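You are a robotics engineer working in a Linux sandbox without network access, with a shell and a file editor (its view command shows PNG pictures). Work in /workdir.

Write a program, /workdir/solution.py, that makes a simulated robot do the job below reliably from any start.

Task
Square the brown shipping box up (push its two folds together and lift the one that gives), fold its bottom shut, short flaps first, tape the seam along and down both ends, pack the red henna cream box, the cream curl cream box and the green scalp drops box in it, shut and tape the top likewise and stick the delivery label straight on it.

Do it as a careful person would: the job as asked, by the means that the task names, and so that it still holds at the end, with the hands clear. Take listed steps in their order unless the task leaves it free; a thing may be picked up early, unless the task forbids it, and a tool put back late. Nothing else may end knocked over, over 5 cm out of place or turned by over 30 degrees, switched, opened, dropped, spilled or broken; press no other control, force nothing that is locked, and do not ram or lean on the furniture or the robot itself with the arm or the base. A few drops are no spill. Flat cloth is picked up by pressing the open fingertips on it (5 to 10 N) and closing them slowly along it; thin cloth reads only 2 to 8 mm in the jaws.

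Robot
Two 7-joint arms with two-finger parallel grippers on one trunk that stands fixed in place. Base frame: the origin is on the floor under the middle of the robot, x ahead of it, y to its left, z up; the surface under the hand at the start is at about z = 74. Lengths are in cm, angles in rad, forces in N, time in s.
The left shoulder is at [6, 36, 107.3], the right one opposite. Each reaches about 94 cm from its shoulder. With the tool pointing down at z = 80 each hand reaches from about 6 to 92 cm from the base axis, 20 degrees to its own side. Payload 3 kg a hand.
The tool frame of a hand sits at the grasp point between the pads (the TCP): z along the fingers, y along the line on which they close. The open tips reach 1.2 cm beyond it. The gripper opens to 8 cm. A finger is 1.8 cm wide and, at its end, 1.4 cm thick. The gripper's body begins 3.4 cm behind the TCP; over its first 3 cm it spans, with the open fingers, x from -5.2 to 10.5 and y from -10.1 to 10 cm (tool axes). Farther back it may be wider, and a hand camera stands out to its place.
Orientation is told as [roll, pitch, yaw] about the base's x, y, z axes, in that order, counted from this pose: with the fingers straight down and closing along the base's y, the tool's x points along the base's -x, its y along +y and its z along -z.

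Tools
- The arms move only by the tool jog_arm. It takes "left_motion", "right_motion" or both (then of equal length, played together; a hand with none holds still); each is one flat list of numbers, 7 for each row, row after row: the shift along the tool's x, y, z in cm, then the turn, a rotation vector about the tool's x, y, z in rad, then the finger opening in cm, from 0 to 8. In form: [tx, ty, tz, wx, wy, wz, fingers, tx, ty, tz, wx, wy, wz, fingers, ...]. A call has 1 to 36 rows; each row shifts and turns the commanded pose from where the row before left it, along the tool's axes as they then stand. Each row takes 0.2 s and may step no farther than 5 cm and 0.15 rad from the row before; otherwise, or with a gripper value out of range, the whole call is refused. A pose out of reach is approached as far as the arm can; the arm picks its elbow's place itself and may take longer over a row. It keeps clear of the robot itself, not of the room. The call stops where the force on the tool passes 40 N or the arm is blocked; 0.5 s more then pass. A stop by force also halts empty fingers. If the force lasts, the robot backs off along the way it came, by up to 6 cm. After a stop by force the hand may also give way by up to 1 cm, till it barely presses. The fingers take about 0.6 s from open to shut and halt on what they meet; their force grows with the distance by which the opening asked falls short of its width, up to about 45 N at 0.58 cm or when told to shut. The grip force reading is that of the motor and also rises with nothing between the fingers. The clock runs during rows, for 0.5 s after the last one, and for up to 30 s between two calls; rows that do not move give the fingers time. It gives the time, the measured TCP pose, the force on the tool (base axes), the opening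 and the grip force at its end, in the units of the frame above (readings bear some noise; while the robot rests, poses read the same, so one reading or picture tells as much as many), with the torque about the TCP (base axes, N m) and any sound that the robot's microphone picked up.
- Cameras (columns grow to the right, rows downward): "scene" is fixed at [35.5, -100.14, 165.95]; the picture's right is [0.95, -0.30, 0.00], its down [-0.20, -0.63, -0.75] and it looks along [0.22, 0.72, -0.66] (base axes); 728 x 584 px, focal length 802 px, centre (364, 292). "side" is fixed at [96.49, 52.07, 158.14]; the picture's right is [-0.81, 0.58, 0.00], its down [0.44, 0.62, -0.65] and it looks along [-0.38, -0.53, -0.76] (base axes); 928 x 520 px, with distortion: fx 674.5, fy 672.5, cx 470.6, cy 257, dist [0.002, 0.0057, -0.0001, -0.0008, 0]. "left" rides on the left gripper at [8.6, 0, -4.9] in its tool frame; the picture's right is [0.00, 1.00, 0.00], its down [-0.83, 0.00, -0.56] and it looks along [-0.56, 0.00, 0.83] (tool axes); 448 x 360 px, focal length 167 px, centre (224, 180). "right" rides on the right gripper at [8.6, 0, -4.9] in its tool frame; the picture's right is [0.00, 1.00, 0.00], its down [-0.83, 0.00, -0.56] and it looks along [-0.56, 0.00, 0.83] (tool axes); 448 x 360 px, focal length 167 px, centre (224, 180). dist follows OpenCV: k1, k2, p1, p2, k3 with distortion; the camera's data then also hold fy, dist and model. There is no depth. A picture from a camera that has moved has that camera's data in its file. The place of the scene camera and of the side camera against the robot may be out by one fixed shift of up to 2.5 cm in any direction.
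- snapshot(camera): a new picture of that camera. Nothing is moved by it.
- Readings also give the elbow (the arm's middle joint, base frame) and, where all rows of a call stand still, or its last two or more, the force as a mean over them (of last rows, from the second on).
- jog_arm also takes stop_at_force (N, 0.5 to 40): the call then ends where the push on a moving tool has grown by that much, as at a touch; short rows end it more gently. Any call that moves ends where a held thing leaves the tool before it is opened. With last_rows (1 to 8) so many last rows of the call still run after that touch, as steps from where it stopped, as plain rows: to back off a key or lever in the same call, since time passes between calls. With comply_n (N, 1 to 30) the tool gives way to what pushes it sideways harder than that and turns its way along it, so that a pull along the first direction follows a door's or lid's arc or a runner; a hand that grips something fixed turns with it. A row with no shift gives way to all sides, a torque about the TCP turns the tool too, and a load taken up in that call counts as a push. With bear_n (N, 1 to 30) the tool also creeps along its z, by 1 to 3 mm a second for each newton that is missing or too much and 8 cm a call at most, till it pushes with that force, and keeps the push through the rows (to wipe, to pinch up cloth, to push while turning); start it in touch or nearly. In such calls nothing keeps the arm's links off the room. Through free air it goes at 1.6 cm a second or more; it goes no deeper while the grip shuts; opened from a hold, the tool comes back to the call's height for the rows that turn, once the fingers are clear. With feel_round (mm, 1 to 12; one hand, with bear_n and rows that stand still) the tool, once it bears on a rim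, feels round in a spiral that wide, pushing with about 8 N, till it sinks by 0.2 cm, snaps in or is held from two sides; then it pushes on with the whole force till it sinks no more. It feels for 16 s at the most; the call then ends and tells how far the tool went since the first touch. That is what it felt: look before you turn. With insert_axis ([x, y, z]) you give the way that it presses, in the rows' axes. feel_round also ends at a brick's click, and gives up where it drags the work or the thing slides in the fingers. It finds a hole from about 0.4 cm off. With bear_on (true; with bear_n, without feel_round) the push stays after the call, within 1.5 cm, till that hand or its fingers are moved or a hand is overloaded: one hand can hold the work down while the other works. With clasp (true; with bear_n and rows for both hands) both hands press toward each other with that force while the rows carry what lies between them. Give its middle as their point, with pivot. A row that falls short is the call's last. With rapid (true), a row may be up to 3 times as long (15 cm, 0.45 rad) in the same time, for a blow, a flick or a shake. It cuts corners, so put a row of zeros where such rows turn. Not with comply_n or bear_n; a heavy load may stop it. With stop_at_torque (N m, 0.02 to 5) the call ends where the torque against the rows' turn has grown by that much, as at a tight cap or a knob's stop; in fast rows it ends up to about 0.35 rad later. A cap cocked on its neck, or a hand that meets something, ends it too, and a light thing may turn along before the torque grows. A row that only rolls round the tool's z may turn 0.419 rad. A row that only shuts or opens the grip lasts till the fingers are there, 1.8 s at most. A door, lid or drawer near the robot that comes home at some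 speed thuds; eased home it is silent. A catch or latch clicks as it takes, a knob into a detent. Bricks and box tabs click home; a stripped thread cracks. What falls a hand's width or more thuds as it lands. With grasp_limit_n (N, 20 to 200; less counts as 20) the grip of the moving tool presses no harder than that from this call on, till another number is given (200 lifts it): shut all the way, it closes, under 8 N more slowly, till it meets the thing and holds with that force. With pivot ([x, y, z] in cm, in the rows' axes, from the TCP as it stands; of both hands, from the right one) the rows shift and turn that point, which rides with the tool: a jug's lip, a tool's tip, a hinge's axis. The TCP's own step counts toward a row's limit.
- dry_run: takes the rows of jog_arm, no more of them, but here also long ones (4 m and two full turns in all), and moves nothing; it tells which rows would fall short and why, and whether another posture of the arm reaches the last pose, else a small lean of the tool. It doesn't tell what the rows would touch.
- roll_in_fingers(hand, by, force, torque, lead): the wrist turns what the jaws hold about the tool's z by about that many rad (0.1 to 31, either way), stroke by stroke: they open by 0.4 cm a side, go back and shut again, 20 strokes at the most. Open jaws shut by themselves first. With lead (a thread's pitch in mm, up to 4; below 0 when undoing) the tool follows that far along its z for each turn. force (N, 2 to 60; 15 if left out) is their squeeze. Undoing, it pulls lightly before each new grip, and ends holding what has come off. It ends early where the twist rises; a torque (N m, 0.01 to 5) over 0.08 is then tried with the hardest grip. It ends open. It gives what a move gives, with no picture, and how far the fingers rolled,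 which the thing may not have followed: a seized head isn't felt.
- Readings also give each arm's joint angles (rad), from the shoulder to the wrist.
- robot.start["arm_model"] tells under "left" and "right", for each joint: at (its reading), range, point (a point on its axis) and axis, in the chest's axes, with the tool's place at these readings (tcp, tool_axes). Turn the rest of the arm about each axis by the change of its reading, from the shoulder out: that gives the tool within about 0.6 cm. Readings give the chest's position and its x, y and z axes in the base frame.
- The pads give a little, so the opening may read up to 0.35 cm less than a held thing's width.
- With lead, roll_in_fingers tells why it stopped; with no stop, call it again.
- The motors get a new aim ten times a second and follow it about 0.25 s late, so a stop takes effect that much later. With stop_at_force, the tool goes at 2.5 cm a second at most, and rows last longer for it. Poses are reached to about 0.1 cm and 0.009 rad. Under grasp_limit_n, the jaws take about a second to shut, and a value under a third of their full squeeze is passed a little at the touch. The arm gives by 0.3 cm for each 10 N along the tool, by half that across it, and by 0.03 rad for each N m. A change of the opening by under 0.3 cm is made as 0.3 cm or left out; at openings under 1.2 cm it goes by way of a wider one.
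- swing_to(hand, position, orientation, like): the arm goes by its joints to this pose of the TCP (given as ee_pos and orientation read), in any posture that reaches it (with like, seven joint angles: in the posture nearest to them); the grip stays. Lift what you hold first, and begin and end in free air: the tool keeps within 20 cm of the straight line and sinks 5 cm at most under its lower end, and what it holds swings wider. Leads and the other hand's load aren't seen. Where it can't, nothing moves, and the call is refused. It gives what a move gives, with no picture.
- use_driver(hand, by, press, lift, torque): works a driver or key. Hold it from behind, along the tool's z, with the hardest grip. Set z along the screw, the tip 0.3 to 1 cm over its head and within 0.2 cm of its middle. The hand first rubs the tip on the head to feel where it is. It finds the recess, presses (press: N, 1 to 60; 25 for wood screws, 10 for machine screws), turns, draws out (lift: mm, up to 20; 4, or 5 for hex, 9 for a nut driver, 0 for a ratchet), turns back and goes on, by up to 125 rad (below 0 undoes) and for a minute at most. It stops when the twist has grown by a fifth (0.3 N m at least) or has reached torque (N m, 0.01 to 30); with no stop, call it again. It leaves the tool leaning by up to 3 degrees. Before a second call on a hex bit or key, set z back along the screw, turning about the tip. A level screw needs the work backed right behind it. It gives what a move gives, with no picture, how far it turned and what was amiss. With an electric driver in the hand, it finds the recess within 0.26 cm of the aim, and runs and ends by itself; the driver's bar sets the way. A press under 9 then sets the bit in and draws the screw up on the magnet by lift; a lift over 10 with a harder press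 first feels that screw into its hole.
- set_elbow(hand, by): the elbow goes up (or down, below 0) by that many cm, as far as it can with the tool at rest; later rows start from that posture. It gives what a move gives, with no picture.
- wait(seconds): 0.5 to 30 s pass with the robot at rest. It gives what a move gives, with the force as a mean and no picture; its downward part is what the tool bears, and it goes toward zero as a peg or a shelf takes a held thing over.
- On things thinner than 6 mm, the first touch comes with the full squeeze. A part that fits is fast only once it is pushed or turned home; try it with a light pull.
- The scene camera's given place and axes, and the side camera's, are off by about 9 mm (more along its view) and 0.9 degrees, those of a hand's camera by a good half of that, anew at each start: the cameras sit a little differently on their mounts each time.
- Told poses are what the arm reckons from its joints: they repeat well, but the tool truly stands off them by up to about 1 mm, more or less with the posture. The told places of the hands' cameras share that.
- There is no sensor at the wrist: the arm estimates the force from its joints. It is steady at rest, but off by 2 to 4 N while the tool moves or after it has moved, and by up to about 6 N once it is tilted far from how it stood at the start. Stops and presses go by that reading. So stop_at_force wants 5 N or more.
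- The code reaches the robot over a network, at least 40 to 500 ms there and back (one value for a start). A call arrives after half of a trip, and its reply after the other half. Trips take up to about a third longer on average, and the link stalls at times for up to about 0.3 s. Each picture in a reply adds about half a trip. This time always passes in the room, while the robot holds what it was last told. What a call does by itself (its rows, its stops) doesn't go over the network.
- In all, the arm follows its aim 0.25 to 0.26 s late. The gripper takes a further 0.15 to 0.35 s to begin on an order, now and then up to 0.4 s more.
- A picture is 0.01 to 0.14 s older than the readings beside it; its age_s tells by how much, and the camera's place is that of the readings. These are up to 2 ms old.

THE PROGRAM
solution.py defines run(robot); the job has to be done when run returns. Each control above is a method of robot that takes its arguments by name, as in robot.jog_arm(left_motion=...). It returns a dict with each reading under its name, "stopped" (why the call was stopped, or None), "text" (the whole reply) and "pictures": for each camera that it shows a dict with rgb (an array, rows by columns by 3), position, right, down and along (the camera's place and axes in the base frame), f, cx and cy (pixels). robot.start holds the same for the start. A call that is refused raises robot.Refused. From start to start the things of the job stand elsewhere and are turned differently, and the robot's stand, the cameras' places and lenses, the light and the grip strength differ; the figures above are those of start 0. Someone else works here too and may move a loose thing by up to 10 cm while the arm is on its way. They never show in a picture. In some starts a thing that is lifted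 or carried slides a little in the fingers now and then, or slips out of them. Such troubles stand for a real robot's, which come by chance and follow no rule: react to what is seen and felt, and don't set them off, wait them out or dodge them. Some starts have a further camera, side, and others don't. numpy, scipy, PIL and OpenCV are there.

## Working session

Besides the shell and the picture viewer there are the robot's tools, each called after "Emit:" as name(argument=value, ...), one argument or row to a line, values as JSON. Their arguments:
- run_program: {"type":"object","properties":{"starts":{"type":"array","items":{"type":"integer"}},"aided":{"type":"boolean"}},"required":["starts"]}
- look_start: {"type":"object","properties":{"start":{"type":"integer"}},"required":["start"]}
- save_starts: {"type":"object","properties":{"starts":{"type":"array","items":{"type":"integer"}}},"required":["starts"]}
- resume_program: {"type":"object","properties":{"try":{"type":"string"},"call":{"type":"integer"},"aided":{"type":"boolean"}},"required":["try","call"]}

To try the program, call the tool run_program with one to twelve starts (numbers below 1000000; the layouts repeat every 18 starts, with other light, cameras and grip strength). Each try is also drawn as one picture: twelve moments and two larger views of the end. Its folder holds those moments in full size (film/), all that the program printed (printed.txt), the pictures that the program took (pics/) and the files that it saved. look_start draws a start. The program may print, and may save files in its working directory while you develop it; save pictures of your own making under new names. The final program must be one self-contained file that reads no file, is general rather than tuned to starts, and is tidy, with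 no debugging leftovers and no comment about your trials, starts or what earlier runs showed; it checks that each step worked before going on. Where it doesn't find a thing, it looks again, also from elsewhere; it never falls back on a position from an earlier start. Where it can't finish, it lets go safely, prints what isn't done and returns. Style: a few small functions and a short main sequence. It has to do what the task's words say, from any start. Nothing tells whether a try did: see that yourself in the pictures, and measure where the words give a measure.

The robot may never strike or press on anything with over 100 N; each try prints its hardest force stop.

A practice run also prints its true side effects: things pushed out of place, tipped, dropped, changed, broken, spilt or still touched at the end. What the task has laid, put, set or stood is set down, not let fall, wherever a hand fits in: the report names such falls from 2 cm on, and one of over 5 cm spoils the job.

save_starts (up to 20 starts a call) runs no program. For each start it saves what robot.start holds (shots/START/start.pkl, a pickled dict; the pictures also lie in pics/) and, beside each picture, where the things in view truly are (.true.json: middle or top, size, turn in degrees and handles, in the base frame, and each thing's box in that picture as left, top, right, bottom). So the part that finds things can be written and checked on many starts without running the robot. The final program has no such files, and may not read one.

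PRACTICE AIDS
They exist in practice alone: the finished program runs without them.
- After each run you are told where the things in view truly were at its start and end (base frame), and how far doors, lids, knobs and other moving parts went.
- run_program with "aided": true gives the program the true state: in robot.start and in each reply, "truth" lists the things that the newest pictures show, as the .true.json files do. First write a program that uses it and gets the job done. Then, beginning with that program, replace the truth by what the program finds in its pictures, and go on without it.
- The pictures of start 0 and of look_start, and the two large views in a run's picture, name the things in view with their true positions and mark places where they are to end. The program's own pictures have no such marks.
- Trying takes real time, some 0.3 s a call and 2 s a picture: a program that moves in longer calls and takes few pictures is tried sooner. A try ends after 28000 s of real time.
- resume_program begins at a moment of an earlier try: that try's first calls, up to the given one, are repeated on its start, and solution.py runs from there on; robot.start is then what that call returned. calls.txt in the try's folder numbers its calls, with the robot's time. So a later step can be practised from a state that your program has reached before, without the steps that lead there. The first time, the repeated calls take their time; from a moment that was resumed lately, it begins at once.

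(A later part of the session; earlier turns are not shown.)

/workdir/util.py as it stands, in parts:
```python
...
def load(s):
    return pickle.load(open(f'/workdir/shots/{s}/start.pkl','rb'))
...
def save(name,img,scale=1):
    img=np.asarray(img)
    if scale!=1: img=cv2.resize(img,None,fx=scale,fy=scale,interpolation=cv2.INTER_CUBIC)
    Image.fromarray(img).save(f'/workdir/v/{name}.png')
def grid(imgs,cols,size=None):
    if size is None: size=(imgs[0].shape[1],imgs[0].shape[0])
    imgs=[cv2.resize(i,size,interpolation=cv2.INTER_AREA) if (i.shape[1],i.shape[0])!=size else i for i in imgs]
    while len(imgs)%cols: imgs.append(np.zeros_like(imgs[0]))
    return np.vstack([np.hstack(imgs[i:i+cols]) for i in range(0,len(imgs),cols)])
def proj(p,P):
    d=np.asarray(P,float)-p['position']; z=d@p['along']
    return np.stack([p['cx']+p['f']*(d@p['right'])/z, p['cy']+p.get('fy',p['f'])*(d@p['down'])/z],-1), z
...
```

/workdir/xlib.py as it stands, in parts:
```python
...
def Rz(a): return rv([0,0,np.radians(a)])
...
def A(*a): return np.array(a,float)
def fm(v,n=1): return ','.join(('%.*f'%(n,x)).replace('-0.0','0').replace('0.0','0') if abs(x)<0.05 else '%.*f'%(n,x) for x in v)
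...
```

Emit:
run_program(
  starts=[18,19,20,21,22,23,24,25,26],
  aided=true,
)

```text
start 18: the program ran to its end; ended at 14 s after 15 calls; force stops 0; side effects: none; picture: runs/048_start18/film.png
truly, at the start (base frame, cm): brown shipping box middle [58.4, -13.1, 74.2], turned -175.0 degrees; red henna cream box middle [56.9, 7.8, 75.8], turned -102.0 degrees; brown shipping box inside top [58.0, -8.7, 82.8], turned -175.0 degrees; cream curl cream box middle [54.7, 16.6, 75.9], turned -81.0 degrees; green scalp drops box middle [60.2, 32.4, 75.8], turned 177.0 degrees; delivery label middle [75.4, 3.5, 81.5], turned -58.0 degrees; brown shipping box left top flap middle [62.6, -21.8, 74.9], turned to 0.0 degrees (shut 90.0, open 0.0); brown shipping box front top flap middle [59.2, -22.5, 74.2], turned to 0.0 degrees (shut 90.0, open 0.0); brown shipping box left wall middle [61.9, -12.8, 74.9], turned to 2.0 degrees (shut 90.0, open 0.0); brown shipping box back top flap middle [42.2, -23.8, 75.2], turned to 0.0 degrees (shut 90.0, open 0.0); brown shipping box left bottom flap middle [61.2, -3.9, 74.9], turned to 0.0 degrees (shut 90.0, open 0.0); brown shipping box back wall middle [41.5, -14.5, 75.2], turned to 178.0 degrees (shut 90.0, open 0.0); brown shipping box front bottom flap middle [57.6, -3.8, 74.2], turned to 0.0 degrees (shut 90.0, open 0.0); label feeder middle [77.6, 4.8, 77.7], turned -58.0 degrees; brown shipping box back bottom flap middle [40.7, -5.1, 75.2], turned to 0.0 degrees (shut 90.0, open 0.0); shipping box leaflet middle [99.6, -22.2, 87.3], turned -87.0 degrees
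truly, at the end (base frame, cm): brown shipping box middle [58.4, -13.1, 74.2], turned -175.0 degrees; red henna cream box middle [56.9, 7.8, 75.8], turned -102.0 degrees; brown shipping box inside top [58.0, -8.7, 82.8], turned -175.0 degrees; cream curl cream box middle [54.7, 16.6, 75.9], turned -81.0 degrees; green scalp drops box middle [60.2, 32.4, 75.8], turned 177.0 degrees; delivery label middle [75.4, 3.5, 81.5], turned -58.0 degrees; brown shipping box front top flap middle [59.2, -22.5, 74.2], turned to 0.0 degrees (shut 90.0, open 0.0); brown shipping box left top flap middle [62.6, -21.8, 74.9], turned to 0.0 degrees (shut 90.0, open 0.0); brown shipping box left bottom flap middle [61.2, -3.9, 74.9], turned to 0.0 degrees (shut 90.0, open 0.0); brown shipping box front bottom flap middle [57.6, -3.8, 74.2], turned to 0.0 degrees (shut 90.0, open 0.0); brown shipping box back top flap middle [42.2, -23.8, 75.2], turned to 0.0 degrees (shut 90.0, open 0.0); label feeder middle [77.6, 4.8, 77.7], turned -58.0 degrees; brown shipping box back bottom flap middle [40.7, -5.1, 75.2], turned to 0.0 degrees (shut 90.0, open 0.0); brown shipping box left wall middle [61.9, -12.8, 74.9], turned to 2.0 degrees (shut 90.0, open 0.0); brown shipping box back wall middle [41.5, -14.5, 75.2], turned to 178.0 degrees (shut 90.0, open 0.0); red tape gun middle [67.0, -59.2, 76.9], turned 2.0 degrees
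truly, parts that move: brown shipping box left top flap turns from 90 (shut) to 0 (open) degrees: 0 at the start, 0 to 0 on the way, 0 at the end; brown shipping box front top flap turns from 90 (shut) to 0 (open) degrees: 0 at the start, 0 to 0 on the way, 0 at the end; brown shipping box left wall turns from 90 (shut) to 0 (open) degrees: 2 at the start, 2 to 2 on the way, 2 at the end; brown shipping box back top flap turns from 90 (shut) to 0 (open) degrees: 0 at the start, 0 to 0 on the way, 0 at the end; brown shipping box left bottom flap turns from 90 (shut) to 0 (open) degrees: 0 at the start, 0 to 0 on the way, 0 at the end; brown shipping box back wall turns from 90 (shut) to 0 (open) degrees: 178 at the start, 178 to 178 on the way, 178 at the end; brown shipping box front bottom flap turns from 90 (shut) to 0 (open) degrees: 0 at the start, 0 to 0 on the way, 0 at the end; brown shipping box back bottom flap turns from 90 (shut) to 0 (open) degrees: 0 at the start, 0 to 0 on the way, 0 at the end

start 19: the program ran to its end; ended at 20 s after 15 calls; force stops 0; side effects: none; picture: runs/048_start19/film.png
truly, at the start (base frame, cm): brown shipping box middle [69.1, -17.9, 74.2], turned -93.0 degrees; red henna cream box middle [62.5, 2.3, 75.8], turned 81.0 degrees; brown shipping box inside top [64.6, -17.6, 82.8], turned -93.0 degrees; cream curl cream box middle [41.1, -1.2, 75.9], turned 84.0 degrees; green scalp drops box middle [51.5, 15.9, 75.8], turned -81.0 degrees; delivery label middle [81.5, 8.9, 81.5], turned -119.0 degrees; brown shipping box back bottom flap middle [58.7, -34.3, 75.2], turned to 0.0 degrees (shut 90.0, open 0.0); brown shipping box front bottom flap middle [59.7, -17.4, 74.2], turned to 0.0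 degrees (shut 90.0, open 0.0); brown shipping box left bottom flap middle [60.3, -13.9, 74.9], turned to 0.0 degrees (shut 90.0, open 0.0); brown shipping box back wall middle [68.1, -34.9, 75.2], turned to 178.0 degrees (shut 90.0, open 0.0); brown shipping box right bottom flap middle [58.9, -37.9, 74.5], turned to -0.0 degrees (shut 90.0, open 0.0); brown shipping box left wall middle [69.3, -14.4, 74.9], turned to 2.0 degrees (shut 90.0, open 0.0); brown shipping box right wall middle [67.9, -38.4, 74.5], turned to 2.0 degrees (shut 90.0, open 0.0); brown shipping box back top flap middle [77.4, -35.4, 75.2], turned to 0.0 degrees (shut 90.0, open 0.0); brown shipping box front top flap middle [78.4, -18.4, 74.2], turned to 0.0 degrees (shut 90.0, open 0.0); brown shipping box left top flap middle [78.2, -14.9, 74.9], turned to 0.0 degrees (shut 90.0, open 0.0)
truly, at the end (base frame, cm): brown shipping box middle [69.1, -17.9, 74.2], turned -93.0 degrees; red henna cream box middle [62.5, 2.3, 75.8], turned 81.0 degrees; brown shipping box inside top [64.6, -17.6, 82.8], turned -93.0 degrees; cream curl cream box middle [41.1, -1.2, 75.9], turned 84.0 degrees; green scalp drops box middle [51.5, 15.9, 75.8], turned -81.0 degrees; delivery label middle [81.5, 8.9, 81.5], turned -119.0 degrees; brown shipping box back bottom flap middle [58.7, -34.3, 75.2], turned to 0.0 degrees (shut 90.0, open 0.0); brown shipping box right bottom flap middle [58.9, -37.9, 74.5], turned to -0.0 degrees (shut 90.0, open 0.0); brown shipping box back wall middle [68.1, -34.9, 75.2], turned to 178.0 degrees (shut 90.0, open 0.0); brown shipping box right wall middle [67.9, -38.4, 74.5], turned to 2.0 degrees (shut 90.0, open 0.0); brown shipping box front bottom flap middle [59.7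, -17.4, 74.2], turned to 0.0 degrees (shut 90.0, open 0.0); brown shipping box back top flap middle [77.4, -35.4, 75.2], turned to 0.0 degrees (shut 90.0, open 0.0); brown shipping box left bottom flap middle [60.3, -13.9, 74.9], turned to 0.0 degrees (shut 90.0, open 0.0); brown shipping box right top flap middle [76.9, -38.9, 74.5], turned to -0.0 degrees (shut 90.0, open 0.0); brown shipping box left wall middle [69.3, -14.4, 74.9], turned to 2.0 degrees (shut 90.0, open 0.0); brown shipping box front top flap middle [78.4, -18.4, 74.2], turned to 0.0 degrees (shut 90.0, open 0.0)
truly, parts that move: brown shipping box back bottom flap turns from 90 (shut) to 0 (open) degrees: 0 at the start, 0 to 0 on the way, 0 at the end; brown shipping box front bottom flap turns from 90 (shut) to 0 (open) degrees: 0 at the start, 0 to 0 on the way, 0 at the end; brown shipping box left bottom flap turns from 90 (shut) to 0 (open) degrees: 0 at the start, 0 to 0 on the way, 0 at the end; brown shipping box back wall turns from 90 (shut) to 0 (open) degrees: 178 at the start, 178 to 178 on the way, 178 at the end; brown shipping box right bottom flap turns from 90 (shut) to 0 (open) degrees: -0 at the start, -0 to -0 on the way, -0 at the end; brown shipping box left wall turns from 90 (shut) to 0 (open) degrees: 2 at the start, 2 to 2 on the way, 2 at the end; brown shipping box right wall turns from 90 (shut) to 0 (open) degrees: 2 at the start, 2 to 2 on the way, 2 at the end; brown shipping box back top flap turns from 90 (shut) to 0 (open) degrees: 0 at the start, 0 to 0 on the way, 0 at the end

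start 20: the program ran to its end; ended at 15 s after 15 calls; force stops 0; side effects: none; picture: runs/048_start20/film.png
truly, at the start (base frame, cm): brown shipping box middle [70.6, -16.3, 74.2], turned -79.0 degrees; red henna cream box middle [55.9, 2.2, 75.8], turned -84.0 degrees; brown shipping box inside top [66.2, -17.2, 82.8], turned -79.0 degrees; cream curl cream box middle [44.5, 21.7, 75.9], turned -123.0 degrees; green scalp drops box middle [70.7, 22.1, 75.8], turned 92.0 degrees; delivery label middle [80.2, 10.6, 81.5], turned -77.0 degrees; brown shipping box left bottom flap middle [61.1, -14.6, 74.9], turned to 0.0 degrees (shut 90.0, open 0.0); brown shipping box front bottom flap middle [61.4, -18.1, 74.2], turned to 0.0 degrees (shut 90.0, open 0.0); brown shipping box left wall middle [69.9, -12.9, 74.9], turned to 2.0 degrees (shut 90.0, open 0.0); brown shipping box back bottom flap middle [64.5, -34.8, 75.2], turned to 0.0 degrees (shut 90.0, open 0.0); brown shipping box right bottom flap middle [65.6, -38.1, 74.5], turned to -0.0 degrees (shut 90.0, open 0.0); brown shipping box back wall middle [73.8, -33.0, 75.2], turned to 178.0 degrees (shut 90.0, open 0.0); brown shipping box left top flap middle [78.7, -11.2, 74.9], turned to 0.0 degrees (shut 90.0, open 0.0); brown shipping box front top flap middle [79.8, -14.6, 74.2], turned to 0.0 degrees (shut 90.0, open 0.0); brown shipping box right wall middle [74.4, -36.5, 74.5], turned to 2.0 degrees (shut 90.0, open 0.0); red tape gun middle [53.6, -48.6, 76.9], turned -14.0 degrees
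truly, at the end (base frame, cm): brown shipping box middle [70.6, -16.3, 74.2], turned -79.0 degrees; red henna cream box middle [55.9, 2.2, 75.8], turned -84.0 degrees; brown shipping box inside top [66.2, -17.2, 82.8], turned -79.0 degrees; cream curl cream box middle [44.5, 21.7, 75.9], turned -123.0 degrees; green scalp drops box middle [70.7, 22.1, 75.8], turned 92.0 degrees; delivery label middle [80.2, 10.6, 81.5], turned -77.0 degrees; brown shipping box back bottom flap middle [64.5, -34.8, 75.2], turned to 0.0 degrees (shut 90.0, open 0.0); brown shipping box right bottom flap middle [65.6, -38.1, 74.5], turned to -0.0 degrees (shut 90.0, open 0.0); red tape gun middle [53.6, -48.6, 76.9], turned -14.0 degrees; brown shipping box back wall middle [73.8, -33.0, 75.2], turned to 178.0 degrees (shut 90.0, open 0.0); brown shipping box front bottom flap middle [61.4, -18.1, 74.2], turned to 0.0 degrees (shut 90.0, open 0.0); brown shipping box right wall middle [74.4, -36.5, 74.5], turned to 2.0 degrees (shut 90.0, open 0.0); brown shipping box left bottom flap middle [61.1, -14.6, 74.9], turned to 0.0 degrees (shut 90.0, open 0.0); brown shipping box left wall middle [69.9, -12.9, 74.9], turned to 2.0 degrees (shut 90.0, open 0.0); brown shipping box back top flap middle [83.0, -31.2, 75.2], turned to 0.0 degrees (shut 90.0, open 0.0); label feeder middle [82.8, 11.2, 77.7], turned -77.0 degrees
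truly, parts that move: brown shipping box left bottom flap turns from 90 (shut) to 0 (open) degrees: 0 at the start, 0 to 0 on the way, 0 at the end; brown shipping box front bottom flap turns from 90 (shut) to 0 (open) degrees: 0 at the start, 0 to 0 on the way, 0 at the end; brown shipping box left wall turns from 90 (shut) to 0 (open) degrees: 2 at the start, 2 to 2 on the way, 2 at the end; brown shipping box back bottom flap turns from 90 (shut) to 0 (open) degrees: 0 at the start, 0 to 0 on the way, 0 at the end; brown shipping box right bottom flap turns from 90 (shut) to 0 (open) degrees: -0 at the start, -0 to -0 on the way, -0 at the end; brown shipping box back wall turns from 90 (shut) to 0 (open) degrees: 178 at the start, 178 to 178 on the way, 178 at the end; brown shipping box left top flap turns from 90 (shut) to 0 (open) degrees: 0 at the start, 0 to 0 on the way, 0 at the end; brown shipping box front top flap turns from 90 (shut) to 0 (open) degrees: 0 at the start, 0 to 0 on the way, 0 at the end

start 21: the program ran to its end; ended at 15 s after 15 calls; force stops 0; side effects: none; picture: runs/048_start21/film.png
truly, at the start (base frame, cm): red henna cream box middle [58.5, 1.8, 75.8], turned -82.0 degrees; brown shipping box inside top [61.9, -10.3, 82.8], turned -169.0 degrees; cream curl cream box middle [47.7, 14.0, 75.9], turned 38.0 degrees; green scalp drops box middle [67.9, 13.2, 75.8], turned 25.0 degrees; delivery label middle [77.9, 1.1, 81.5], turned -84.0 degrees; brown shipping box back wall middle [46.1, -18.0, 75.2], turned to 178.0 degrees (shut 90.0, open 0.0); brown shipping box back top flap middle [47.9, -27.2, 75.2], turned to 0.0 degrees (shut 90.0, open 0.0); brown shipping box right wall middle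 [42.6, -18.6, 74.5], turned to 2.0 degrees (shut 90.0, open 0.0); brown shipping box right top flap middle [44.4, -27.5, 74.5], turned to -0.0 degrees (shut 90.0, open 0.0); brown shipping box back bottom flap middle [44.3, -8.8, 75.2], turned to 0.0 degrees (shut 90.0, open 0.0); brown shipping box right bottom flap middle [40.9, -9.8, 74.5], turned to -0.0 degrees (shut 90.0, open 0.0); brown shipping box front top flap middle [64.5, -23.9, 74.2], turned to 0.0 degrees (shut 90.0, open 0.0); brown shipping box left wall middle [66.2, -14.0, 74.9], turned to 2.0 degrees (shut 90.0, open 0.0); brown shipping box left top flap middle [67.9, -22.9, 74.9], turned to 0.0 degrees (shut 90.0, open 0.0); brown shipping box front bottom flap middle [61.0, -5.5, 74.2], turned to 0.0 degrees (shut 90.0, open 0.0); brown shipping box left bottom flap middle [64.5, -5.2, 74.9], turned to 0.0 degrees (shut 90.0, open 0.0)
truly, at the end (base frame, cm): red henna cream box middle [58.5, 1.8, 75.8], turned -82.0 degrees; brown shipping box inside top [61.9, -10.3, 82.8], turned -169.0 degrees; cream curl cream box middle [47.7, 14.0, 75.9], turned 38.0 degrees; green scalp drops box middle [67.9, 13.2, 75.8], turned 25.0 degrees; delivery label middle [77.9, 1.1, 81.5], turned -84.0 degrees; brown shipping box back top flap middle [47.9, -27.2, 75.2], turned to 0.0 degrees (shut 90.0, open 0.0); brown shipping box front top flap middle [64.5, -23.9, 74.2], turned to 0.0 degrees (shut 90.0, open 0.0); brown shipping box left top flap middle [67.9, -22.9, 74.9], turned to 0.0 degrees (shut 90.0, open 0.0); brown shipping box right top flap middle [44.4, -27.5, 74.5], turned to -0.0 degrees (shut 90.0, open 0.0); brown shipping box front bottom flap middle [61.0, -5.5, 74.2], turned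 to 0.0 degrees (shut 90.0, open 0.0); brown shipping box left bottom flap middle [64.5, -5.2, 74.9], turned to 0.0 degrees (shut 90.0, open 0.0); brown shipping box back wall middle [46.1, -18.0, 75.2], turned to 178.0 degrees (shut 90.0, open 0.0); brown shipping box back bottom flap middle [44.3, -8.8, 75.2], turned to 0.0 degrees (shut 90.0, open 0.0); brown shipping box left wall middle [66.2, -14.0, 74.9], turned to 2.0 degrees (shut 90.0, open 0.0); brown shipping box right wall middle [42.6, -18.6, 74.5], turned to 2.0 degrees (shut 90.0, open 0.0); label feeder middle [80.5, 1.4, 77.7], turned -84.0 degrees
truly, parts that move: brown shipping box back wall turns from 90 (shut) to 0 (open) degrees: 178 at the start, 178 to 178 on the way, 178 at the end; brown shipping box back top flap turns from 90 (shut) to 0 (open) degrees: 0 at the start, 0 to 0 on the way, 0 at the end; brown shipping box right wall turns from 90 (shut) to 0 (open) degrees: 2 at the start, 2 to 2 on the way, 2 at the end; brown shipping box right top flap turns from 90 (shut) to 0 (open) degrees: -0 at the start, -0 to -0 on the way, -0 at the end; brown shipping box back bottom flap turns from 90 (shut) to 0 (open) degrees: 0 at the start, 0 to 0 on the way, 0 at the end; brown shipping box right bottom flap turns from 90 (shut) to 0 (open) degrees: -0 at the start, -0 to -0 on the way, -0 at the end; brown shipping box front top flap turns from 90 (shut) to 0 (open) degrees: 0 at the start, 0 to 0 on the way, 0 at the end; brown shipping box left wall turns from 90 (shut) to 0 (open) degrees: 2 at the start, 2 to 2 on the way, 2 at the end

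start 22: the program ran to its end; ended at 13 s after 15 calls; force stops 0; side effects: none; picture: runs/048_start22/film.png
truly, at the start (base frame, cm): brown shipping box middle [52.5, -19.5, 74.2], turned -83.0 degrees; red henna cream box middle [68.3, -2.9, 75.8], turned -109.0 degrees; brown shipping box inside top [48.1, -20.1, 82.8], turned -83.0 degrees; cream curl cream box middle [67.8, 8.6, 75.9], turned -68.0 degrees; green scalp drops box middle [67.1, 22.6, 75.8], turned -128.0 degrees; delivery label middle [82.6, -3.8, 81.5], turned -72.0 degrees; brown shipping box back top flap middle [64.0, -35.2, 75.2], turned to 0.0 degrees (shut 90.0, open 0.0); brown shipping box back wall middle [54.7, -36.4, 75.2], turned to 178.0 degrees (shut 90.0, open 0.0); brown shipping box right top flap middle [64.0, -38.7, 74.5], turned to -0.0 degrees (shut 90.0, open 0.0); brown shipping box right wall middle [55.1, -39.9, 74.5], turned to 2.0 degrees (shut 90.0, open 0.0); brown shipping box back bottom flap middle [45.4, -37.5, 75.2], turned to 0.0 degrees (shut 90.0, open 0.0); brown shipping box right bottom flap middle [46.2, -41.0, 74.5], turned to -0.0 degrees (shut 90.0, open 0.0); brown shipping box front top flap middle [61.8, -18.3, 74.2], turned to 0.0 degrees (shut 90.0, open 0.0); brown shipping box left top flap middle [61.0, -14.9, 74.9], turned to 0.0 degrees (shut 90.0, open 0.0); brown shipping box left wall middle [52.1, -16.0, 74.9], turned to 2.0 degrees (shut 90.0, open 0.0); brown shipping box front bottom flap middle [43.2, -20.7, 74.2], turned to 0.0 degrees (shut 90.0, open 0.0)
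truly, at the end (base frame, cm): brown shipping box middle [52.5, -19.5, 74.2], turned -83.0 degrees; red henna cream box middle [68.3, -2.9, 75.8], turned -109.0 degrees; brown shipping box inside top [48.1, -20.1, 82.8], turned -83.0 degrees; cream curl cream box middle [67.8, 8.6, 75.9], turned -68.0 degrees; green scalp drops box middle [67.1, 22.6, 75.8], turned -128.0 degrees; delivery label middle [82.6, -3.8, 81.5], turned -72.0 degrees; brown shipping box back wall middle [54.7, -36.4, 75.2], turned to 178.0 degrees (shut 90.0, open 0.0); brown shipping box back top flap middle [64.0, -35.2, 75.2], turned to 0.0 degrees (shut 90.0, open 0.0); brown shipping box right wall middle [55.1, -39.9, 74.5], turned to 2.0 degrees (shut 90.0, open 0.0); brown shipping box right top flap middle [64.0, -38.7, 74.5], turned to -0.0 degrees (shut 90.0, open 0.0); brown shipping box back bottom flap middle [45.4, -37.5, 75.2], turned to 0.0 degrees (shut 90.0, open 0.0); brown shipping box right bottom flap middle [46.2, -41.0, 74.5], turned to -0.0 degrees (shut 90.0, open 0.0); brown shipping box front top flap middle [61.8, -18.3, 74.2], turned to 0.0 degrees (shut 90.0, open 0.0); brown shipping box left wall middle [52.1, -16.0, 74.9], turned to 2.0 degrees (shut 90.0, open 0.0); brown shipping box left top flap middle [61.0, -14.9, 74.9], turned to 0.0 degrees (shut 90.0, open 0.0); brown shipping box front bottom flap middle [43.2, -20.7, 74.2], turned to 0.0 degrees (shut 90.0, open 0.0)
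truly, parts that move: brown shipping box back top flap turns from 90 (shut) to 0 (open) degrees: 0 at the start, 0 to 0 on the way, 0 at the end; brown shipping box back wall turns from 90 (shut) to 0 (open) degrees: 178 at the start, 178 to 178 on the way, 178 at the end; brown shipping box right top flap turns from 90 (shut) to 0 (open) degrees: -0 at the start, -0 to -0 on the way, -0 at the end; brown shipping box right wall turns from 90 (shut) to 0 (open) degrees: 2 at the start, 2 to 2 on the way, 2 at the end; brown shipping box back bottom flap turns from 90 (shut) to 0 (open) degrees: 0 at the start, 0 to 0 on the way, 0 at the end; brown shipping box right bottom flap turns from 90 (shut) to 0 (open) degrees: -0 at the start, -0 to -0 on the way, -0 at the end; brown shipping box front top flap turns from 90 (shut) to 0 (open) degrees: 0 at the start, 0 to 0 on the way, 0 at the end; brown shipping box left top flap turns from 90 (shut) to 0 (open) degrees: 0 at the start, 0 to 0 on the way, 0 at the end

start 23: the program ran to its end; ended at 16 s after 15 calls; force stops 0; side effects: none; picture: runs/048_start23/film.png
truly, at the start (base frame, cm): brown shipping box middle [61.1, -17.3, 74.2], turned -90.0 degrees; red henna cream box middle [50.0, 9.5, 75.8], turned 6.0 degrees; brown shipping box inside top [56.6, -17.3, 82.8], turned -90.0 degrees; cream curl cream box middle [69.6, 15.2, 75.9], turned 118.0 degrees; green scalp drops box middle [64.3, 30.7, 75.8], turned 115.0 degrees; delivery label middle [85.9, 1.9, 81.5], turned -88.0 degrees; brown shipping box front bottom flap middle [51.7, -17.4, 74.2], turned to 0.0 degrees (shut 90.0, open 0.0); brown shipping box left bottom flap middle [52.0, -13.9, 74.9], turned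 to 0.0 degrees (shut 90.0, open 0.0); brown shipping box left wall middle [61.0, -13.8, 74.9], turned to 2.0 degrees (shut 90.0, open 0.0); brown shipping box back bottom flap middle [51.8, -34.4, 75.2], turned to 0.0 degrees (shut 90.0, open 0.0); brown shipping box back wall middle [61.2, -34.3, 75.2], turned to 178.0 degrees (shut 90.0, open 0.0); brown shipping box right bottom flap middle [52.2, -37.9, 74.5], turned to -0.0 degrees (shut 90.0, open 0.0); brown shipping box right wall middle [61.2, -37.8, 74.5], turned to 2.0 degrees (shut 90.0, open 0.0); brown shipping box front top flap middle [70.5, -17.2, 74.2], turned to 0.0 degrees (shut 90.0, open 0.0); brown shipping box left top flap middle [70.0, -13.7, 74.9], turned to 0.0 degrees (shut 90.0, open 0.0); brown shipping box back top flap middle [70.6, -34.2, 75.2], turned to 0.0 degrees (shut 90.0, open 0.0)
truly, at the end (base frame, cm): brown shipping box middle [61.1, -17.3, 74.2], turned -90.0 degrees; red henna cream box middle [50.0, 9.5, 75.8], turned 6.0 degrees; brown shipping box inside top [56.6, -17.3, 82.8], turned -90.0 degrees; cream curl cream box middle [69.6, 15.2, 75.9], turned 118.0 degrees; green scalp drops box middle [64.3, 30.7, 75.8], turned 115.0 degrees; delivery label middle [85.9, 1.9, 81.5], turned -88.0 degrees; brown shipping box back wall middle [61.2, -34.3, 75.2], turned to 178.0 degrees (shut 90.0, open 0.0); brown shipping box back bottom flap middle [51.8, -34.4, 75.2], turned to 0.0 degrees (shut 90.0, open 0.0); brown shipping box right wall middle [61.2, -37.8, 74.5], turned to 2.0 degrees (shut 90.0, open 0.0); brown shipping box right bottom flap middle [52.2, -37.9, 74.5], turned to -0.0 degrees (shut 90.0, open 0.0); brown shipping box back top flap middle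 [70.6, -34.2, 75.2], turned to 0.0 degrees (shut 90.0, open 0.0); brown shipping box right top flap middle [70.2, -37.7, 74.5], turned to -0.0 degrees (shut 90.0, open 0.0); brown shipping box front bottom flap middle [51.7, -17.4, 74.2], turned to 0.0 degrees (shut 90.0, open 0.0); brown shipping box left wall middle [61.0, -13.8, 74.9], turned to 2.0 degrees (shut 90.0, open 0.0); brown shipping box left bottom flap middle [52.0, -13.9, 74.9], turned to 0.0 degrees (shut 90.0, open 0.0); brown shipping box front top flap middle [70.5, -17.2, 74.2], turned to 0.0 degrees (shut 90.0, open 0.0)
truly, parts that move: brown shipping box front bottom flap turns from 90 (shut) to 0 (open) degrees: 0 at the start, 0 to 0 on the way, 0 at the end; brown shipping box left bottom flap turns from 90 (shut) to 0 (open) degrees: 0 at the start, 0 to 0 on the way, 0 at the end; brown shipping box left wall turns from 90 (shut) to 0 (open) degrees: 2 at the start, 2 to 2 on the way, 2 at the end; brown shipping box back bottom flap turns from 90 (shut) to 0 (open) degrees: 0 at the start, 0 to 0 on the way, 0 at the end; brown shipping box back wall turns from 90 (shut) to 0 (open) degrees: 178 at the start, 178 to 178 on the way, 178 at the end; brown shipping box right bottom flap turns from 90 (shut) to 0 (open) degrees: -0 at the start, -0 to -0 on the way, -0 at the end; brown shipping box right wall turns from 90 (shut) to 0 (open) degrees: 2 at the start, 2 to 2 on the way, 2 at the end; brown shipping box front top flap turns from 90 (shut) to 0 (open) degrees: 0 at the start, 0 to 0 on the way, 0 at the end

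start 24: the program ran to its end; ended at 15 s after 15 calls; force stops 0; side effects: none; picture: runs/048_start24/film.png
truly, at the start (base frame, cm): red henna cream box middle [67.5, -5.2, 75.8], turned -112.0 degrees; brown shipping box inside top [73.9, -28.3, 82.8], turned 165.0 degrees; cream curl cream box middle [52.9, 6.6, 75.9], turned 174.0 degrees; green scalp drops box middle [58.5, 23.1, 75.8], turned 142.0 degrees; delivery label middle [80.2, 2.7, 81.5], turned -93.0 degrees; brown shipping box back wall middle [56.4, -28.3, 75.2], turned to 178.0 degrees (shut 90.0, open 0.0); brown shipping box back top flap middle [54.0, -37.4, 75.2], turned to 0.0 degrees (shut 90.0, open 0.0); brown shipping box back bottom flap middle [58.7, -19.2, 75.2], turned to 0.0 degrees (shut 90.0, open 0.0); brown shipping box left wall middle [76.2, -33.5, 74.9], turned to 2.0 degrees (shut 90.0, open 0.0); brown shipping box right top flap middle [50.7, -36.1, 74.5], turned to -0.0 degrees (shut 90.0, open 0.0); brown shipping box right bottom flap middle [55.2, -18.7, 74.5], turned to -0.0 degrees (shut 90.0, open 0.0); brown shipping box front top flap middle [70.4, -41.7, 74.2], turned to 0.0 degrees (shut 90.0, open 0.0); brown shipping box front bottom flap middle [75.2, -23.5, 74.2], turned to 0.0 degrees (shut 90.0, open 0.0); brown shipping box left top flap middle [73.9, -42.2, 74.9], turned to 0.0 degrees (shut 90.0, open 0.0); brown shipping box left bottom flap middle [78.5, -24.8, 74.9], turned to 0.0 degrees (shut 90.0, open 0.0); label feeder middle [82.8, 2.6, 77.7], turned -93.0 degrees
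truly, at the end (base frame, cm): red henna cream box middle [67.5, -5.2, 75.8], turned -112.0 degrees; brown shipping box inside top [73.9, -28.3, 82.8], turned 165.0 degrees; cream curl cream box middle [52.9, 6.6, 75.9], turned 174.0 degrees; green scalp drops box middle [58.5, 23.1, 75.8], turned 142.0 degrees; delivery label middle [80.2, 2.7, 81.5], turned -93.0 degrees; brown shipping box back wall middle [56.4, -28.3, 75.2], turned to 178.0 degrees (shut 90.0, open 0.0); brown shipping box back top flap middle [54.0, -37.4, 75.2], turned to 0.0 degrees (shut 90.0, open 0.0); brown shipping box right top flap middle [50.7, -36.1, 74.5], turned to -0.0 degrees (shut 90.0, open 0.0); brown shipping box back bottom flap middle [58.7, -19.2, 75.2], turned to 0.0 degrees (shut 90.0, open 0.0); brown shipping box right bottom flap middle [55.2, -18.7, 74.5], turned to -0.0 degrees (shut 90.0, open 0.0); brown shipping box front top flap middle [70.4, -41.7, 74.2], turned to 0.0 degrees (shut 90.0, open 0.0); brown shipping box left wall middle [76.2, -33.5, 74.9], turned to 2.0 degrees (shut 90.0, open 0.0); brown shipping box left top flap middle [73.9, -42.2, 74.9], turned to 0.0 degrees (shut 90.0, open 0.0); brown shipping box front bottom flap middle [75.2, -23.5, 74.2], turned to 0.0 degrees (shut 90.0, open 0.0); brown shipping box left bottom flap middle [78.5, -24.8, 74.9], turned to 0.0 degrees (shut 90.0, open 0.0); label feeder middle [82.8, 2.6, 77.7], turned -93.0 degrees
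truly, parts that move: brown shipping box back wall turns from 90 (shut) to 0 (open) degrees: 178 at the start, 178 to 178 on the way, 178 at the end; brown shipping box back top flap turns from 90 (shut) to 0 (open) degrees: 0 at the start, 0 to 0 on the way, 0 at the end; brown shipping box back bottom flap turns from 90 (shut) to 0 (open) degrees: 0 at the start, 0 to 0 on the way, 0 at the end; brown shipping box left wall turns from 90 (shut) to 0 (open) degrees: 2 at the start, 2 to 2 on the way, 2 at the end; brown shipping box right top flap turns from 90 (shut) to 0 (open) degrees: -0 at the start, -0 to -0 on the way, -0 at the end; brown shipping box right bottom flap turns from 90 (shut) to 0 (open) degrees: -0 at the start, -0 to -0 on the way, -0 at the end; brown shipping box front top flap turns from 90 (shut) to 0 (open) degrees: 0 at the start, 0 to 0 on the way, 0 at the end; brown shipping box front bottom flap turns from 90 (shut) to 0 (open) degrees: 0 at the start, 0 to 0 on the way, 0 at the end

start 25: the program ran to its end; ended at 22 s after 15 calls; force stops 0; side effects: none; picture: runs/048_start25/film.png
truly, at the start (base frame, cm): brown shipping box middle [58.0, -11.7, 74.2], turned -120.0 degrees; red henna cream box middle [53.9, 8.2, 75.8], turned 96.0 degrees; brown shipping box inside top [54.2, -9.5, 82.8], turned -120.0 degrees; cream curl cream box middle [59.2, 17.8, 75.9], turned -92.0 degrees; green scalp drops box middle [68.5, 31.5, 75.8], turned 96.0 degrees; delivery label middle [73.6, 16.7, 81.5], turned -66.0 degrees; brown shipping box left wall middle [59.8, -8.6, 74.9], turned to 2.0 degrees (shut 90.0, open 0.0); brown shipping box front bottom flap middle [49.9, -7.0, 74.2], turned to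 0.0 degrees (shut 90.0, open 0.0); brown shipping box left bottom flap middle [52.0, -4.2, 74.9], turned to 0.0 degrees (shut 90.0, open 0.0); label feeder middle [75.9, 17.8, 77.7], turned -66.0 degrees; brown shipping box back wall middle [49.6, -26.4, 75.2], turned to 178.0 degrees (shut 90.0, open 0.0); brown shipping box back bottom flap middle [41.4, -21.7, 75.2], turned to 0.0 degrees (shut 90.0, open 0.0); brown shipping box left top flap middle [67.6, -13.1, 74.9], turned to 0.0 degrees (shut 90.0, open 0.0); brown shipping box front top flap middle [66.2, -16.3, 74.2], turned to 0.0 degrees (shut 90.0, open 0.0); brown shipping box right wall middle [47.8, -29.5, 74.5], turned to 2.0 degrees (shut 90.0, open 0.0); brown shipping box right bottom flap middle [40.0, -25.0, 74.5], turned to -0.0 degrees (shut 90.0, open 0.0)
truly, at the end (base frame, cm): brown shipping box middle [58.0, -11.7, 74.2], turned -120.0 degrees; red henna cream box middle [53.9, 8.2, 75.8], turned 96.0 degrees; brown shipping box inside top [54.2, -9.5, 82.8], turned -120.0 degrees; cream curl cream box middle [59.2, 17.8, 75.9], turned -92.0 degrees; green scalp drops box middle [68.5, 31.5, 75.8], turned 96.0 degrees; delivery label middle [73.6, 16.7, 81.5], turned -66.0 degrees; brown shipping box back top flap middle [57.7, -31.1, 75.2], turned to 0.0 degrees (shut 90.0, open 0.0); brown shipping box right top flap middle [55.6, -33.9, 74.5], turned to -0.0 degrees (shut 90.0, open 0.0); brown shipping box back wall middle [49.6, -26.4, 75.2], turned to 178.0 degrees (shut 90.0, open 0.0); brown shipping box right wall middle [47.8, -29.5, 74.5], turned to 2.0 degrees (shut 90.0, open 0.0); brown shipping box left bottom flap middle [52.0, -4.2, 74.9], turned to 0.0 degrees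 (shut 90.0, open 0.0); brown shipping box left wall middle [59.8, -8.6, 74.9], turned to 2.0 degrees (shut 90.0, open 0.0); brown shipping box front bottom flap middle [49.9, -7.0, 74.2], turned to 0.0 degrees (shut 90.0, open 0.0); brown shipping box front top flap middle [66.2, -16.3, 74.2], turned to 0.0 degrees (shut 90.0, open 0.0); label feeder middle [75.9, 17.8, 77.7], turned -66.0 degrees; brown shipping box back bottom flap middle [41.4, -21.7, 75.2], turned to 0.0 degrees (shut 90.0, open 0.0)
truly, parts that move: brown shipping box left wall turns from 90 (shut) to 0 (open) degrees: 2 at the start, 2 to 2 on the way, 2 at the end; brown shipping box front bottom flap turns from 90 (shut) to 0 (open) degrees: 0 at the start, 0 to 0 on the way, 0 at the end; brown shipping box left bottom flap turns from 90 (shut) to 0 (open) degrees: 0 at the start, 0 to 0 on the way, 0 at the end; brown shipping box back wall turns from 90 (shut) to 0 (open) degrees: 178 at the start, 178 to 178 on the way, 178 at the end; brown shipping box back bottom flap turns from 90 (shut) to 0 (open) degrees: 0 at the start, 0 to 0 on the way, 0 at the end; brown shipping box left top flap turns from 90 (shut) to 0 (open) degrees: 0 at the start, 0 to 0 on the way, 0 at the end; brown shipping box front top flap turns from 90 (shut) to 0 (open) degrees: 0 at the start, 0 to 0 on the way, 0 at the end; brown shipping box right wall turns from 90 (shut) to 0 (open) degrees: 2 at the start, 2 to 2 on the way, 2 at the end

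start 26: the program ran to its end; ended at 18 s after 15 calls; force stops 0; side effects: none; picture: runs/048_start26/film.png
truly, at the start (base frame, cm): brown shipping box middle [62.8, -25.0, 74.2], turned -142.0 degrees; red henna cream box middle [77.5, 14.9, 75.8], turned -92.0 degrees; brown shipping box inside top [60.0, -21.5, 82.8], turned -142.0 degrees; cream curl cream box middle [63.4, -0.2, 75.9], turned -105.0 degrees; green scalp drops box middle [59.2, 12.4, 75.8], turned 29.0 degrees; delivery label middle [89.0, -1.4, 81.5], turned -66.0 degrees; brown shipping box back wall middle [49.5, -35.6, 75.2], turned to 178.0 degrees (shut 90.0, open 0.0); brown shipping box back bottom flap middle [43.6, -28.2, 75.2], turned to 0.0 degrees (shut 90.0, open 0.0); brown shipping box right wall middle [46.7, -37.8, 74.5], turned to 2.0 degrees (shut 90.0, open 0.0); brown shipping box right bottom flap middle [41.1, -30.7, 74.5], turned to -0.0 degrees (shut 90.0, open 0.0); brown shipping box back top flap middle [55.3, -42.9, 75.2], turned to 0.0 degrees (shut 90.0, open 0.0); brown shipping box right top flap middle [52.3, -44.8, 74.5], turned to -0.0 degrees (shut 90.0, open 0.0); brown shipping box front bottom flap middle [57.0, -17.7, 74.2], turned to 0.0 degrees (shut 90.0, open 0.0); brown shipping box left wall middle [65.5, -22.9, 74.9], turned to 2.0 degrees (shut 90.0, open 0.0); brown shipping box left bottom flap middle [60.0, -15.8, 74.9], turned to 0.0 degrees (shut 90.0, open 0.0); brown shipping box front top flap middle [68.6, -32.4, 74.2], turned to 0.0 degrees (shut 90.0, open 0.0)
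truly, at the end (base frame, cm): brown shipping box middle [62.8, -25.0, 74.2], turned -142.0 degrees; red henna cream box middle [77.5, 14.9, 75.8], turned -92.0 degrees; brown shipping box inside top [60.0, -21.5, 82.8], turned -142.0 degrees; cream curl cream box middle [63.4, -0.2, 75.9], turned -105.0 degrees; green scalp drops box middle [59.2, 12.4, 75.8], turned 29.0 degrees; delivery label middle [89.0, -1.4, 81.5], turned -66.0 degrees; brown shipping box back wall middle [49.5, -35.6, 75.2], turned to 178.0 degrees (shut 90.0, open 0.0); brown shipping box back top flap middle [55.3, -42.9, 75.2], turned to 0.0 degrees (shut 90.0, open 0.0); brown shipping box front top flap middle [68.6, -32.4, 74.2], turned to 0.0 degrees (shut 90.0, open 0.0); brown shipping box left wall middle [65.5, -22.9, 74.9], turned to 2.0 degrees (shut 90.0, open 0.0); brown shipping box right wall middle [46.7, -37.8, 74.5], turned to 2.0 degrees (shut 90.0, open 0.0); brown shipping box left top flap middle [71.1, -29.9, 74.9], turned to 0.0 degrees (shut 90.0, open 0.0); brown shipping box right top flap middle [52.3, -44.8, 74.5], turned to -0.0 degrees (shut 90.0, open 0.0); brown shipping box back bottom flap middle [43.6, -28.2, 75.2], turned to 0.0 degrees (shut 90.0, open 0.0); brown shipping box front bottom flap middle [57.0, -17.7, 74.2], turned to 0.0 degrees (shut 90.0, open 0.0); brown shipping box left bottom flap middle [60.0, -15.8, 74.9], turned to 0.0 degrees (shut 90.0, open 0.0)
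truly, parts that move: brown shipping box back wall turns from 90 (shut) to 0 (open) degrees: 178 at the start, 178 to 178 on the way, 178 at the end; brown shipping box back bottom flap turns from 90 (shut) to 0 (open) degrees: 0 at the start, 0 to 0 on the way, 0 at the end; brown shipping box right wall turns from 90 (shut) to 0 (open) degrees: 2 at the start, 2 to 2 on the way, 2 at the end; brown shipping box right bottom flap turns from 90 (shut) to 0 (open) degrees: -0 at the start, -0 to -0 on the way, -0 at the end; brown shipping box back top flap turns from 90 (shut) to 0 (open) degrees: 0 at the start, 0 to 0 on the way, 0 at the end; brown shipping box right top flap turns from 90 (shut) to 0 (open) degrees: -0 at the start, -0 to -0 on the way, -0 at the end; brown shipping box front bottom flap turns from 90 (shut) to 0 (open) degrees: 0 at the start, 0 to 0 on the way, 0 at the end; brown shipping box left wall turns from 90 (shut) to 0 (open) degrees: 2 at the start, 2 to 2 on the way, 2 at the end
```

```bash
cd /workdir && cat > sv.py <<'E'
from util import *
def survey(s): return pickle.load(open(glob.glob(f'/workdir/runs/*_start{s}/survey.pkl')[0],'rb'))
def struth(V):
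    T={}
    for v in V:
        for t in v['truth'] or []: T[t['name']]=t
    return T
E
python3 -c "
from sv import *
V=survey(20); print({k:(v if k!='rgb' else v.shape) for k,v in V[0]['pic'].items()}, V[0]['pos'],V[0]['ori'])
save('a',grid([v['pic']['rgb'] for v in V]+[survey(s)[2]['pic']['rgb'] for s in (19,25)],4))
for s in range(18,27):
    T=struth(survey(s)); print(s,[(T[n]['centre'],T[n]['yaw'],T[n]['size']) for n in ('red tape gun','shipping box leaflet') if n in T])
"
```

```text
{'position': array([ 39.37,  24.99, 112.87]), 'right': array([-1.e-04,  1.e+00, -1.e-03]), 'down': array([8.259e-01, 7.000e-04, 5.638e-01]), 'along': array([ 5.638e-01, -8.000e-04, -8.259e-01]), 'f': 167.0, 'cx': 224.0, 'cy': 180.0, 'age_s': 0.023, 'rgb': (360, 448, 3)} [48.0, 24.98, 107.97] [0.0, 0.0, 0.0]
18 [([67.0, -59.2, 76.9], 2.0, [30.7, 12.5, 5.8])]
19 [([74.5, -62.6, 76.9], -7.0, [30.7, 12.5, 5.8])]
20 [([53.6, -48.6, 76.9], -14.0, [30.7, 12.5, 5.8])]
21 [([79.7, -60.8, 76.9], 2.0, [30.7, 12.5, 5.8])]
22 [([60.0, -62.7, 76.9], 18.0, [30.7, 12.5, 5.8])]
23 [([82.2, -55.4, 76.9], 16.0, [30.7, 12.5, 5.8])]
24 [([71.4, -58.5, 76.9], 32.0, [30.7, 12.5, 5.8])]
25 [([56.1, -57.0, 76.9], 31.0, [30.7, 12.5, 5.8])]
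26 [([72.6, -61.9, 76.9], 11.0, [30.7, 12.5, 5.8])]
```

View /workdir/v/a.png

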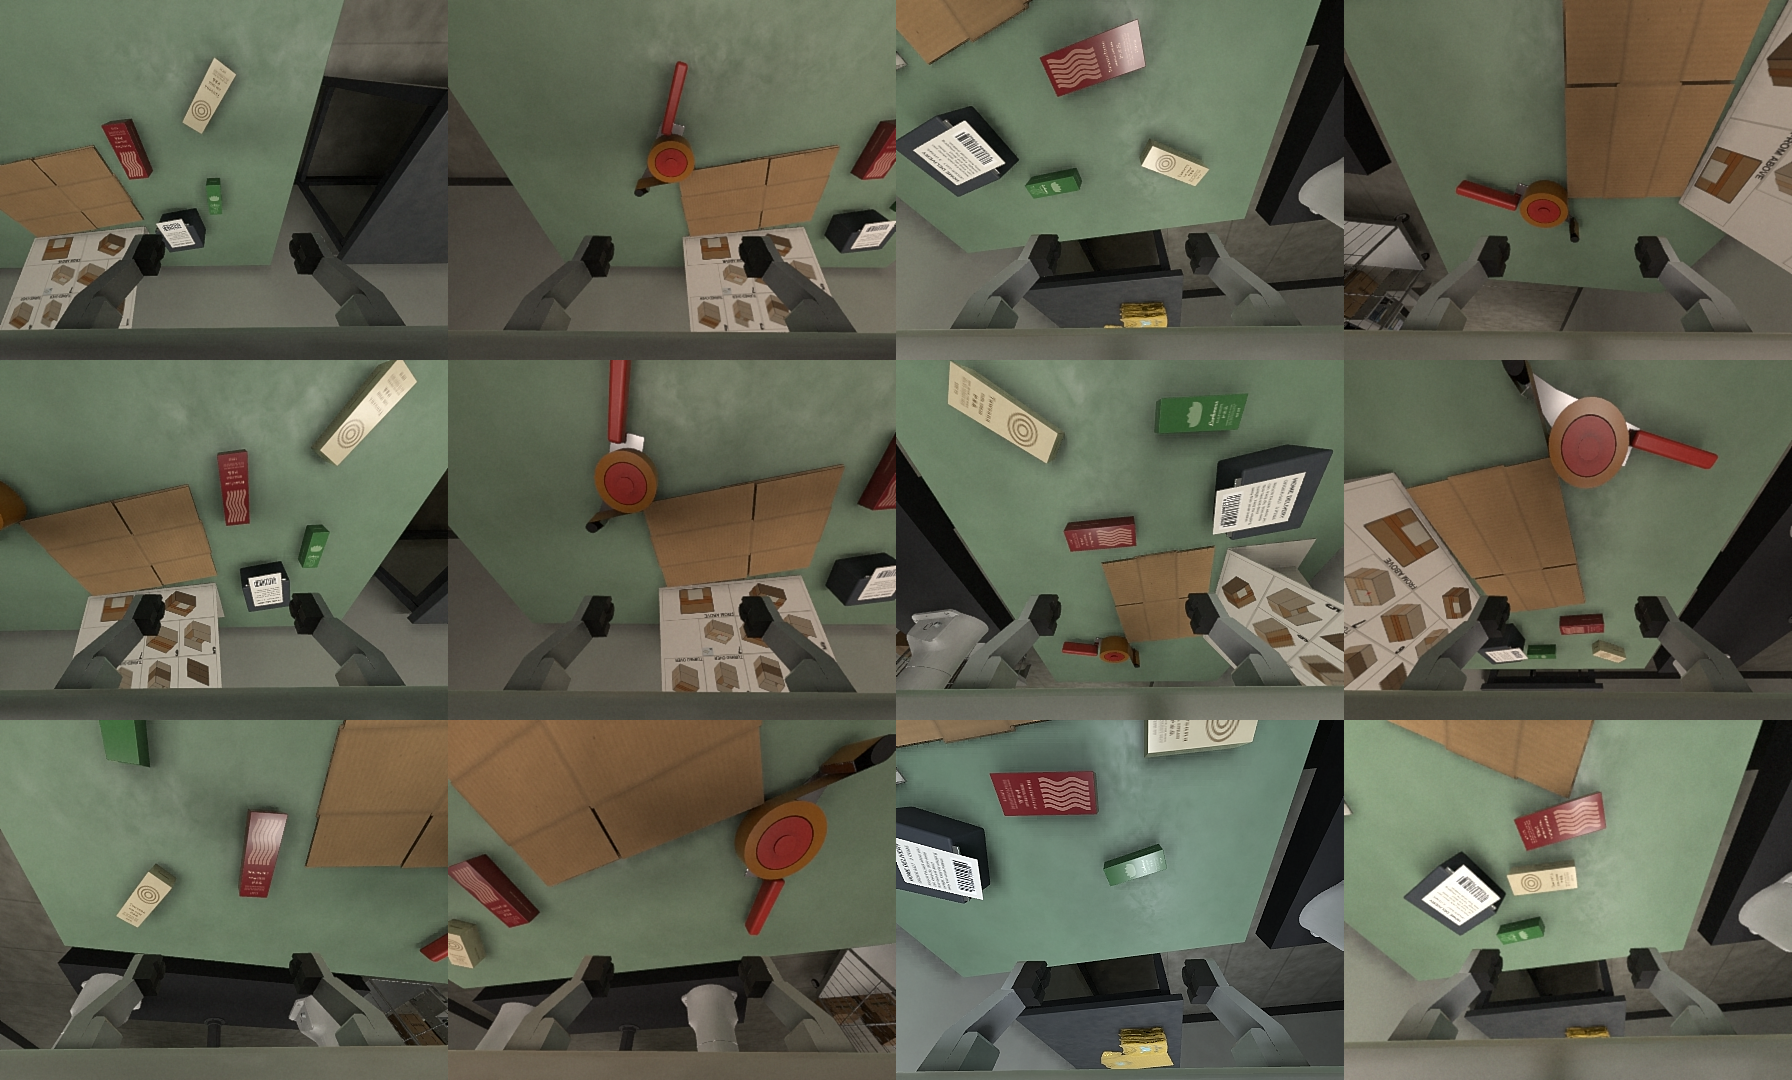

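```bash
cd /workdir && cat > t.py <<'E'
from sv import *
from xlib import Rz,A,fm
def feats(rgb):
    I=cv2.GaussianBlur(rgb.astype('f4'),(0,0),.8)+4
    L=np.log(I); F=np.dstack([L[...,0]-L[...,1],L[...,2]-L[...,1],L[...,1]])
    top=F[:230].reshape(-1,3); g=top[(top[:,0]<-.06)&(top[:,1]<0.02)&(top[:,2]>3.9)]
    t=np.median(g,0); return F-t,t
S={}
rng=np.random.default_rng(0)
for s in range(18,27):
    V=survey(s); T=struth(V); tt=[]
    for v in V:
        F,t=feats(v['pic']['rgb']); tt.append(t)
        def add(n,P):
            uv,z=proj(v['pic'],P); ok=(z>3)&(uv[:,0]>2)&(uv[:,0]<445)&(uv[:,1]>2)&(uv[:,1]<225)
            S.setdefault(n,[]).append(F[uv[ok,1].astype(int),uv[ok,0].astype(int)])
        def rect(t,z,sz,off=(0,0)): return A(*t['centre'][:2],z)+(Rz(t['yaw'])@np.c_[rng.uniform(-.5,.5,(300,2))*sz+off,np.zeros(300)].T).T
        for n,k in (('red','red henna cream box'),('cream','cream curl cream box'),('green','green scalp drops box'),('label','delivery label')):
            t=T[k]; add(n,rect(t,t['foot_top_z'][1],A(*t['size'][:2])-1.6))
        t=T['brown shipping box']; add('flat',rect(t,75,A(36,22),(8.5,0)))
        t=T['red tape gun']; add('hub',rect(t,79.4,A(3,3),(3.04,.93))); add('roll',rect(t,79.4,A(2,.4),(3.04,5.3))); add('handle',rect(t,78.5,A(8,.6),(-9.36,-1.67)))
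        add('table',np.c_[rng.uniform(38,42,100),rng.uniform(-10,25,100),np.full(100,74)])
    print(s,'L',fm(np.mean(tt[::2],0),2),fm(np.std(tt[::2],0),2),'R',fm(np.mean(tt[1::2],0),2))
img=np.zeros((800,1600,3),'u1')
col=dict(red=(255,0,0),cream=(255,255,0),green=(0,255,0),label=(255,255,255),flat=(200,120,40),hub=(255,0,255),roll=(0,128,255),handle=(150,0,150),table=(0,200,200))
for n,x in S.items():
    x=np.vstack(x); print(n,len(x),*[fm(np.percentile(x[:,i],[3,15,50,85,97]),2) for i in range(3)],sep='  ')
    for p in x[rng.integers(0,len(x),1500)]:
        cv2.circle(img,(int(300+p[0]*280),int(300-p[1]*280)),1,col[n],-1); cv2.circle(img,(int(1100+p[0]*280),int(300-p[2]*280)),1,col[n],-1)
save('a',img)
E
python3 t.py
```

```text
18 L -0.16,-0.19,4.96 01,01,05 R -0.17,-0.19,4.73
19 L -0.19,-0.12,4.92 00,00,03 R -0.19,-0.12,4.86
20 L -0.14,-0.21,4.84 00,00,02 R -0.09,-0.22,4.67Traceback (most recent call last):
  File "/workdir/t.py", line 20, in <module>
    t=T['brown shipping box']; add('flat',rect(t,75,A(36,22),(8.5,0)))
      ~^^^^^^^^^^^^^^^^^^^^^^
KeyError: 'brown shipping box'
```

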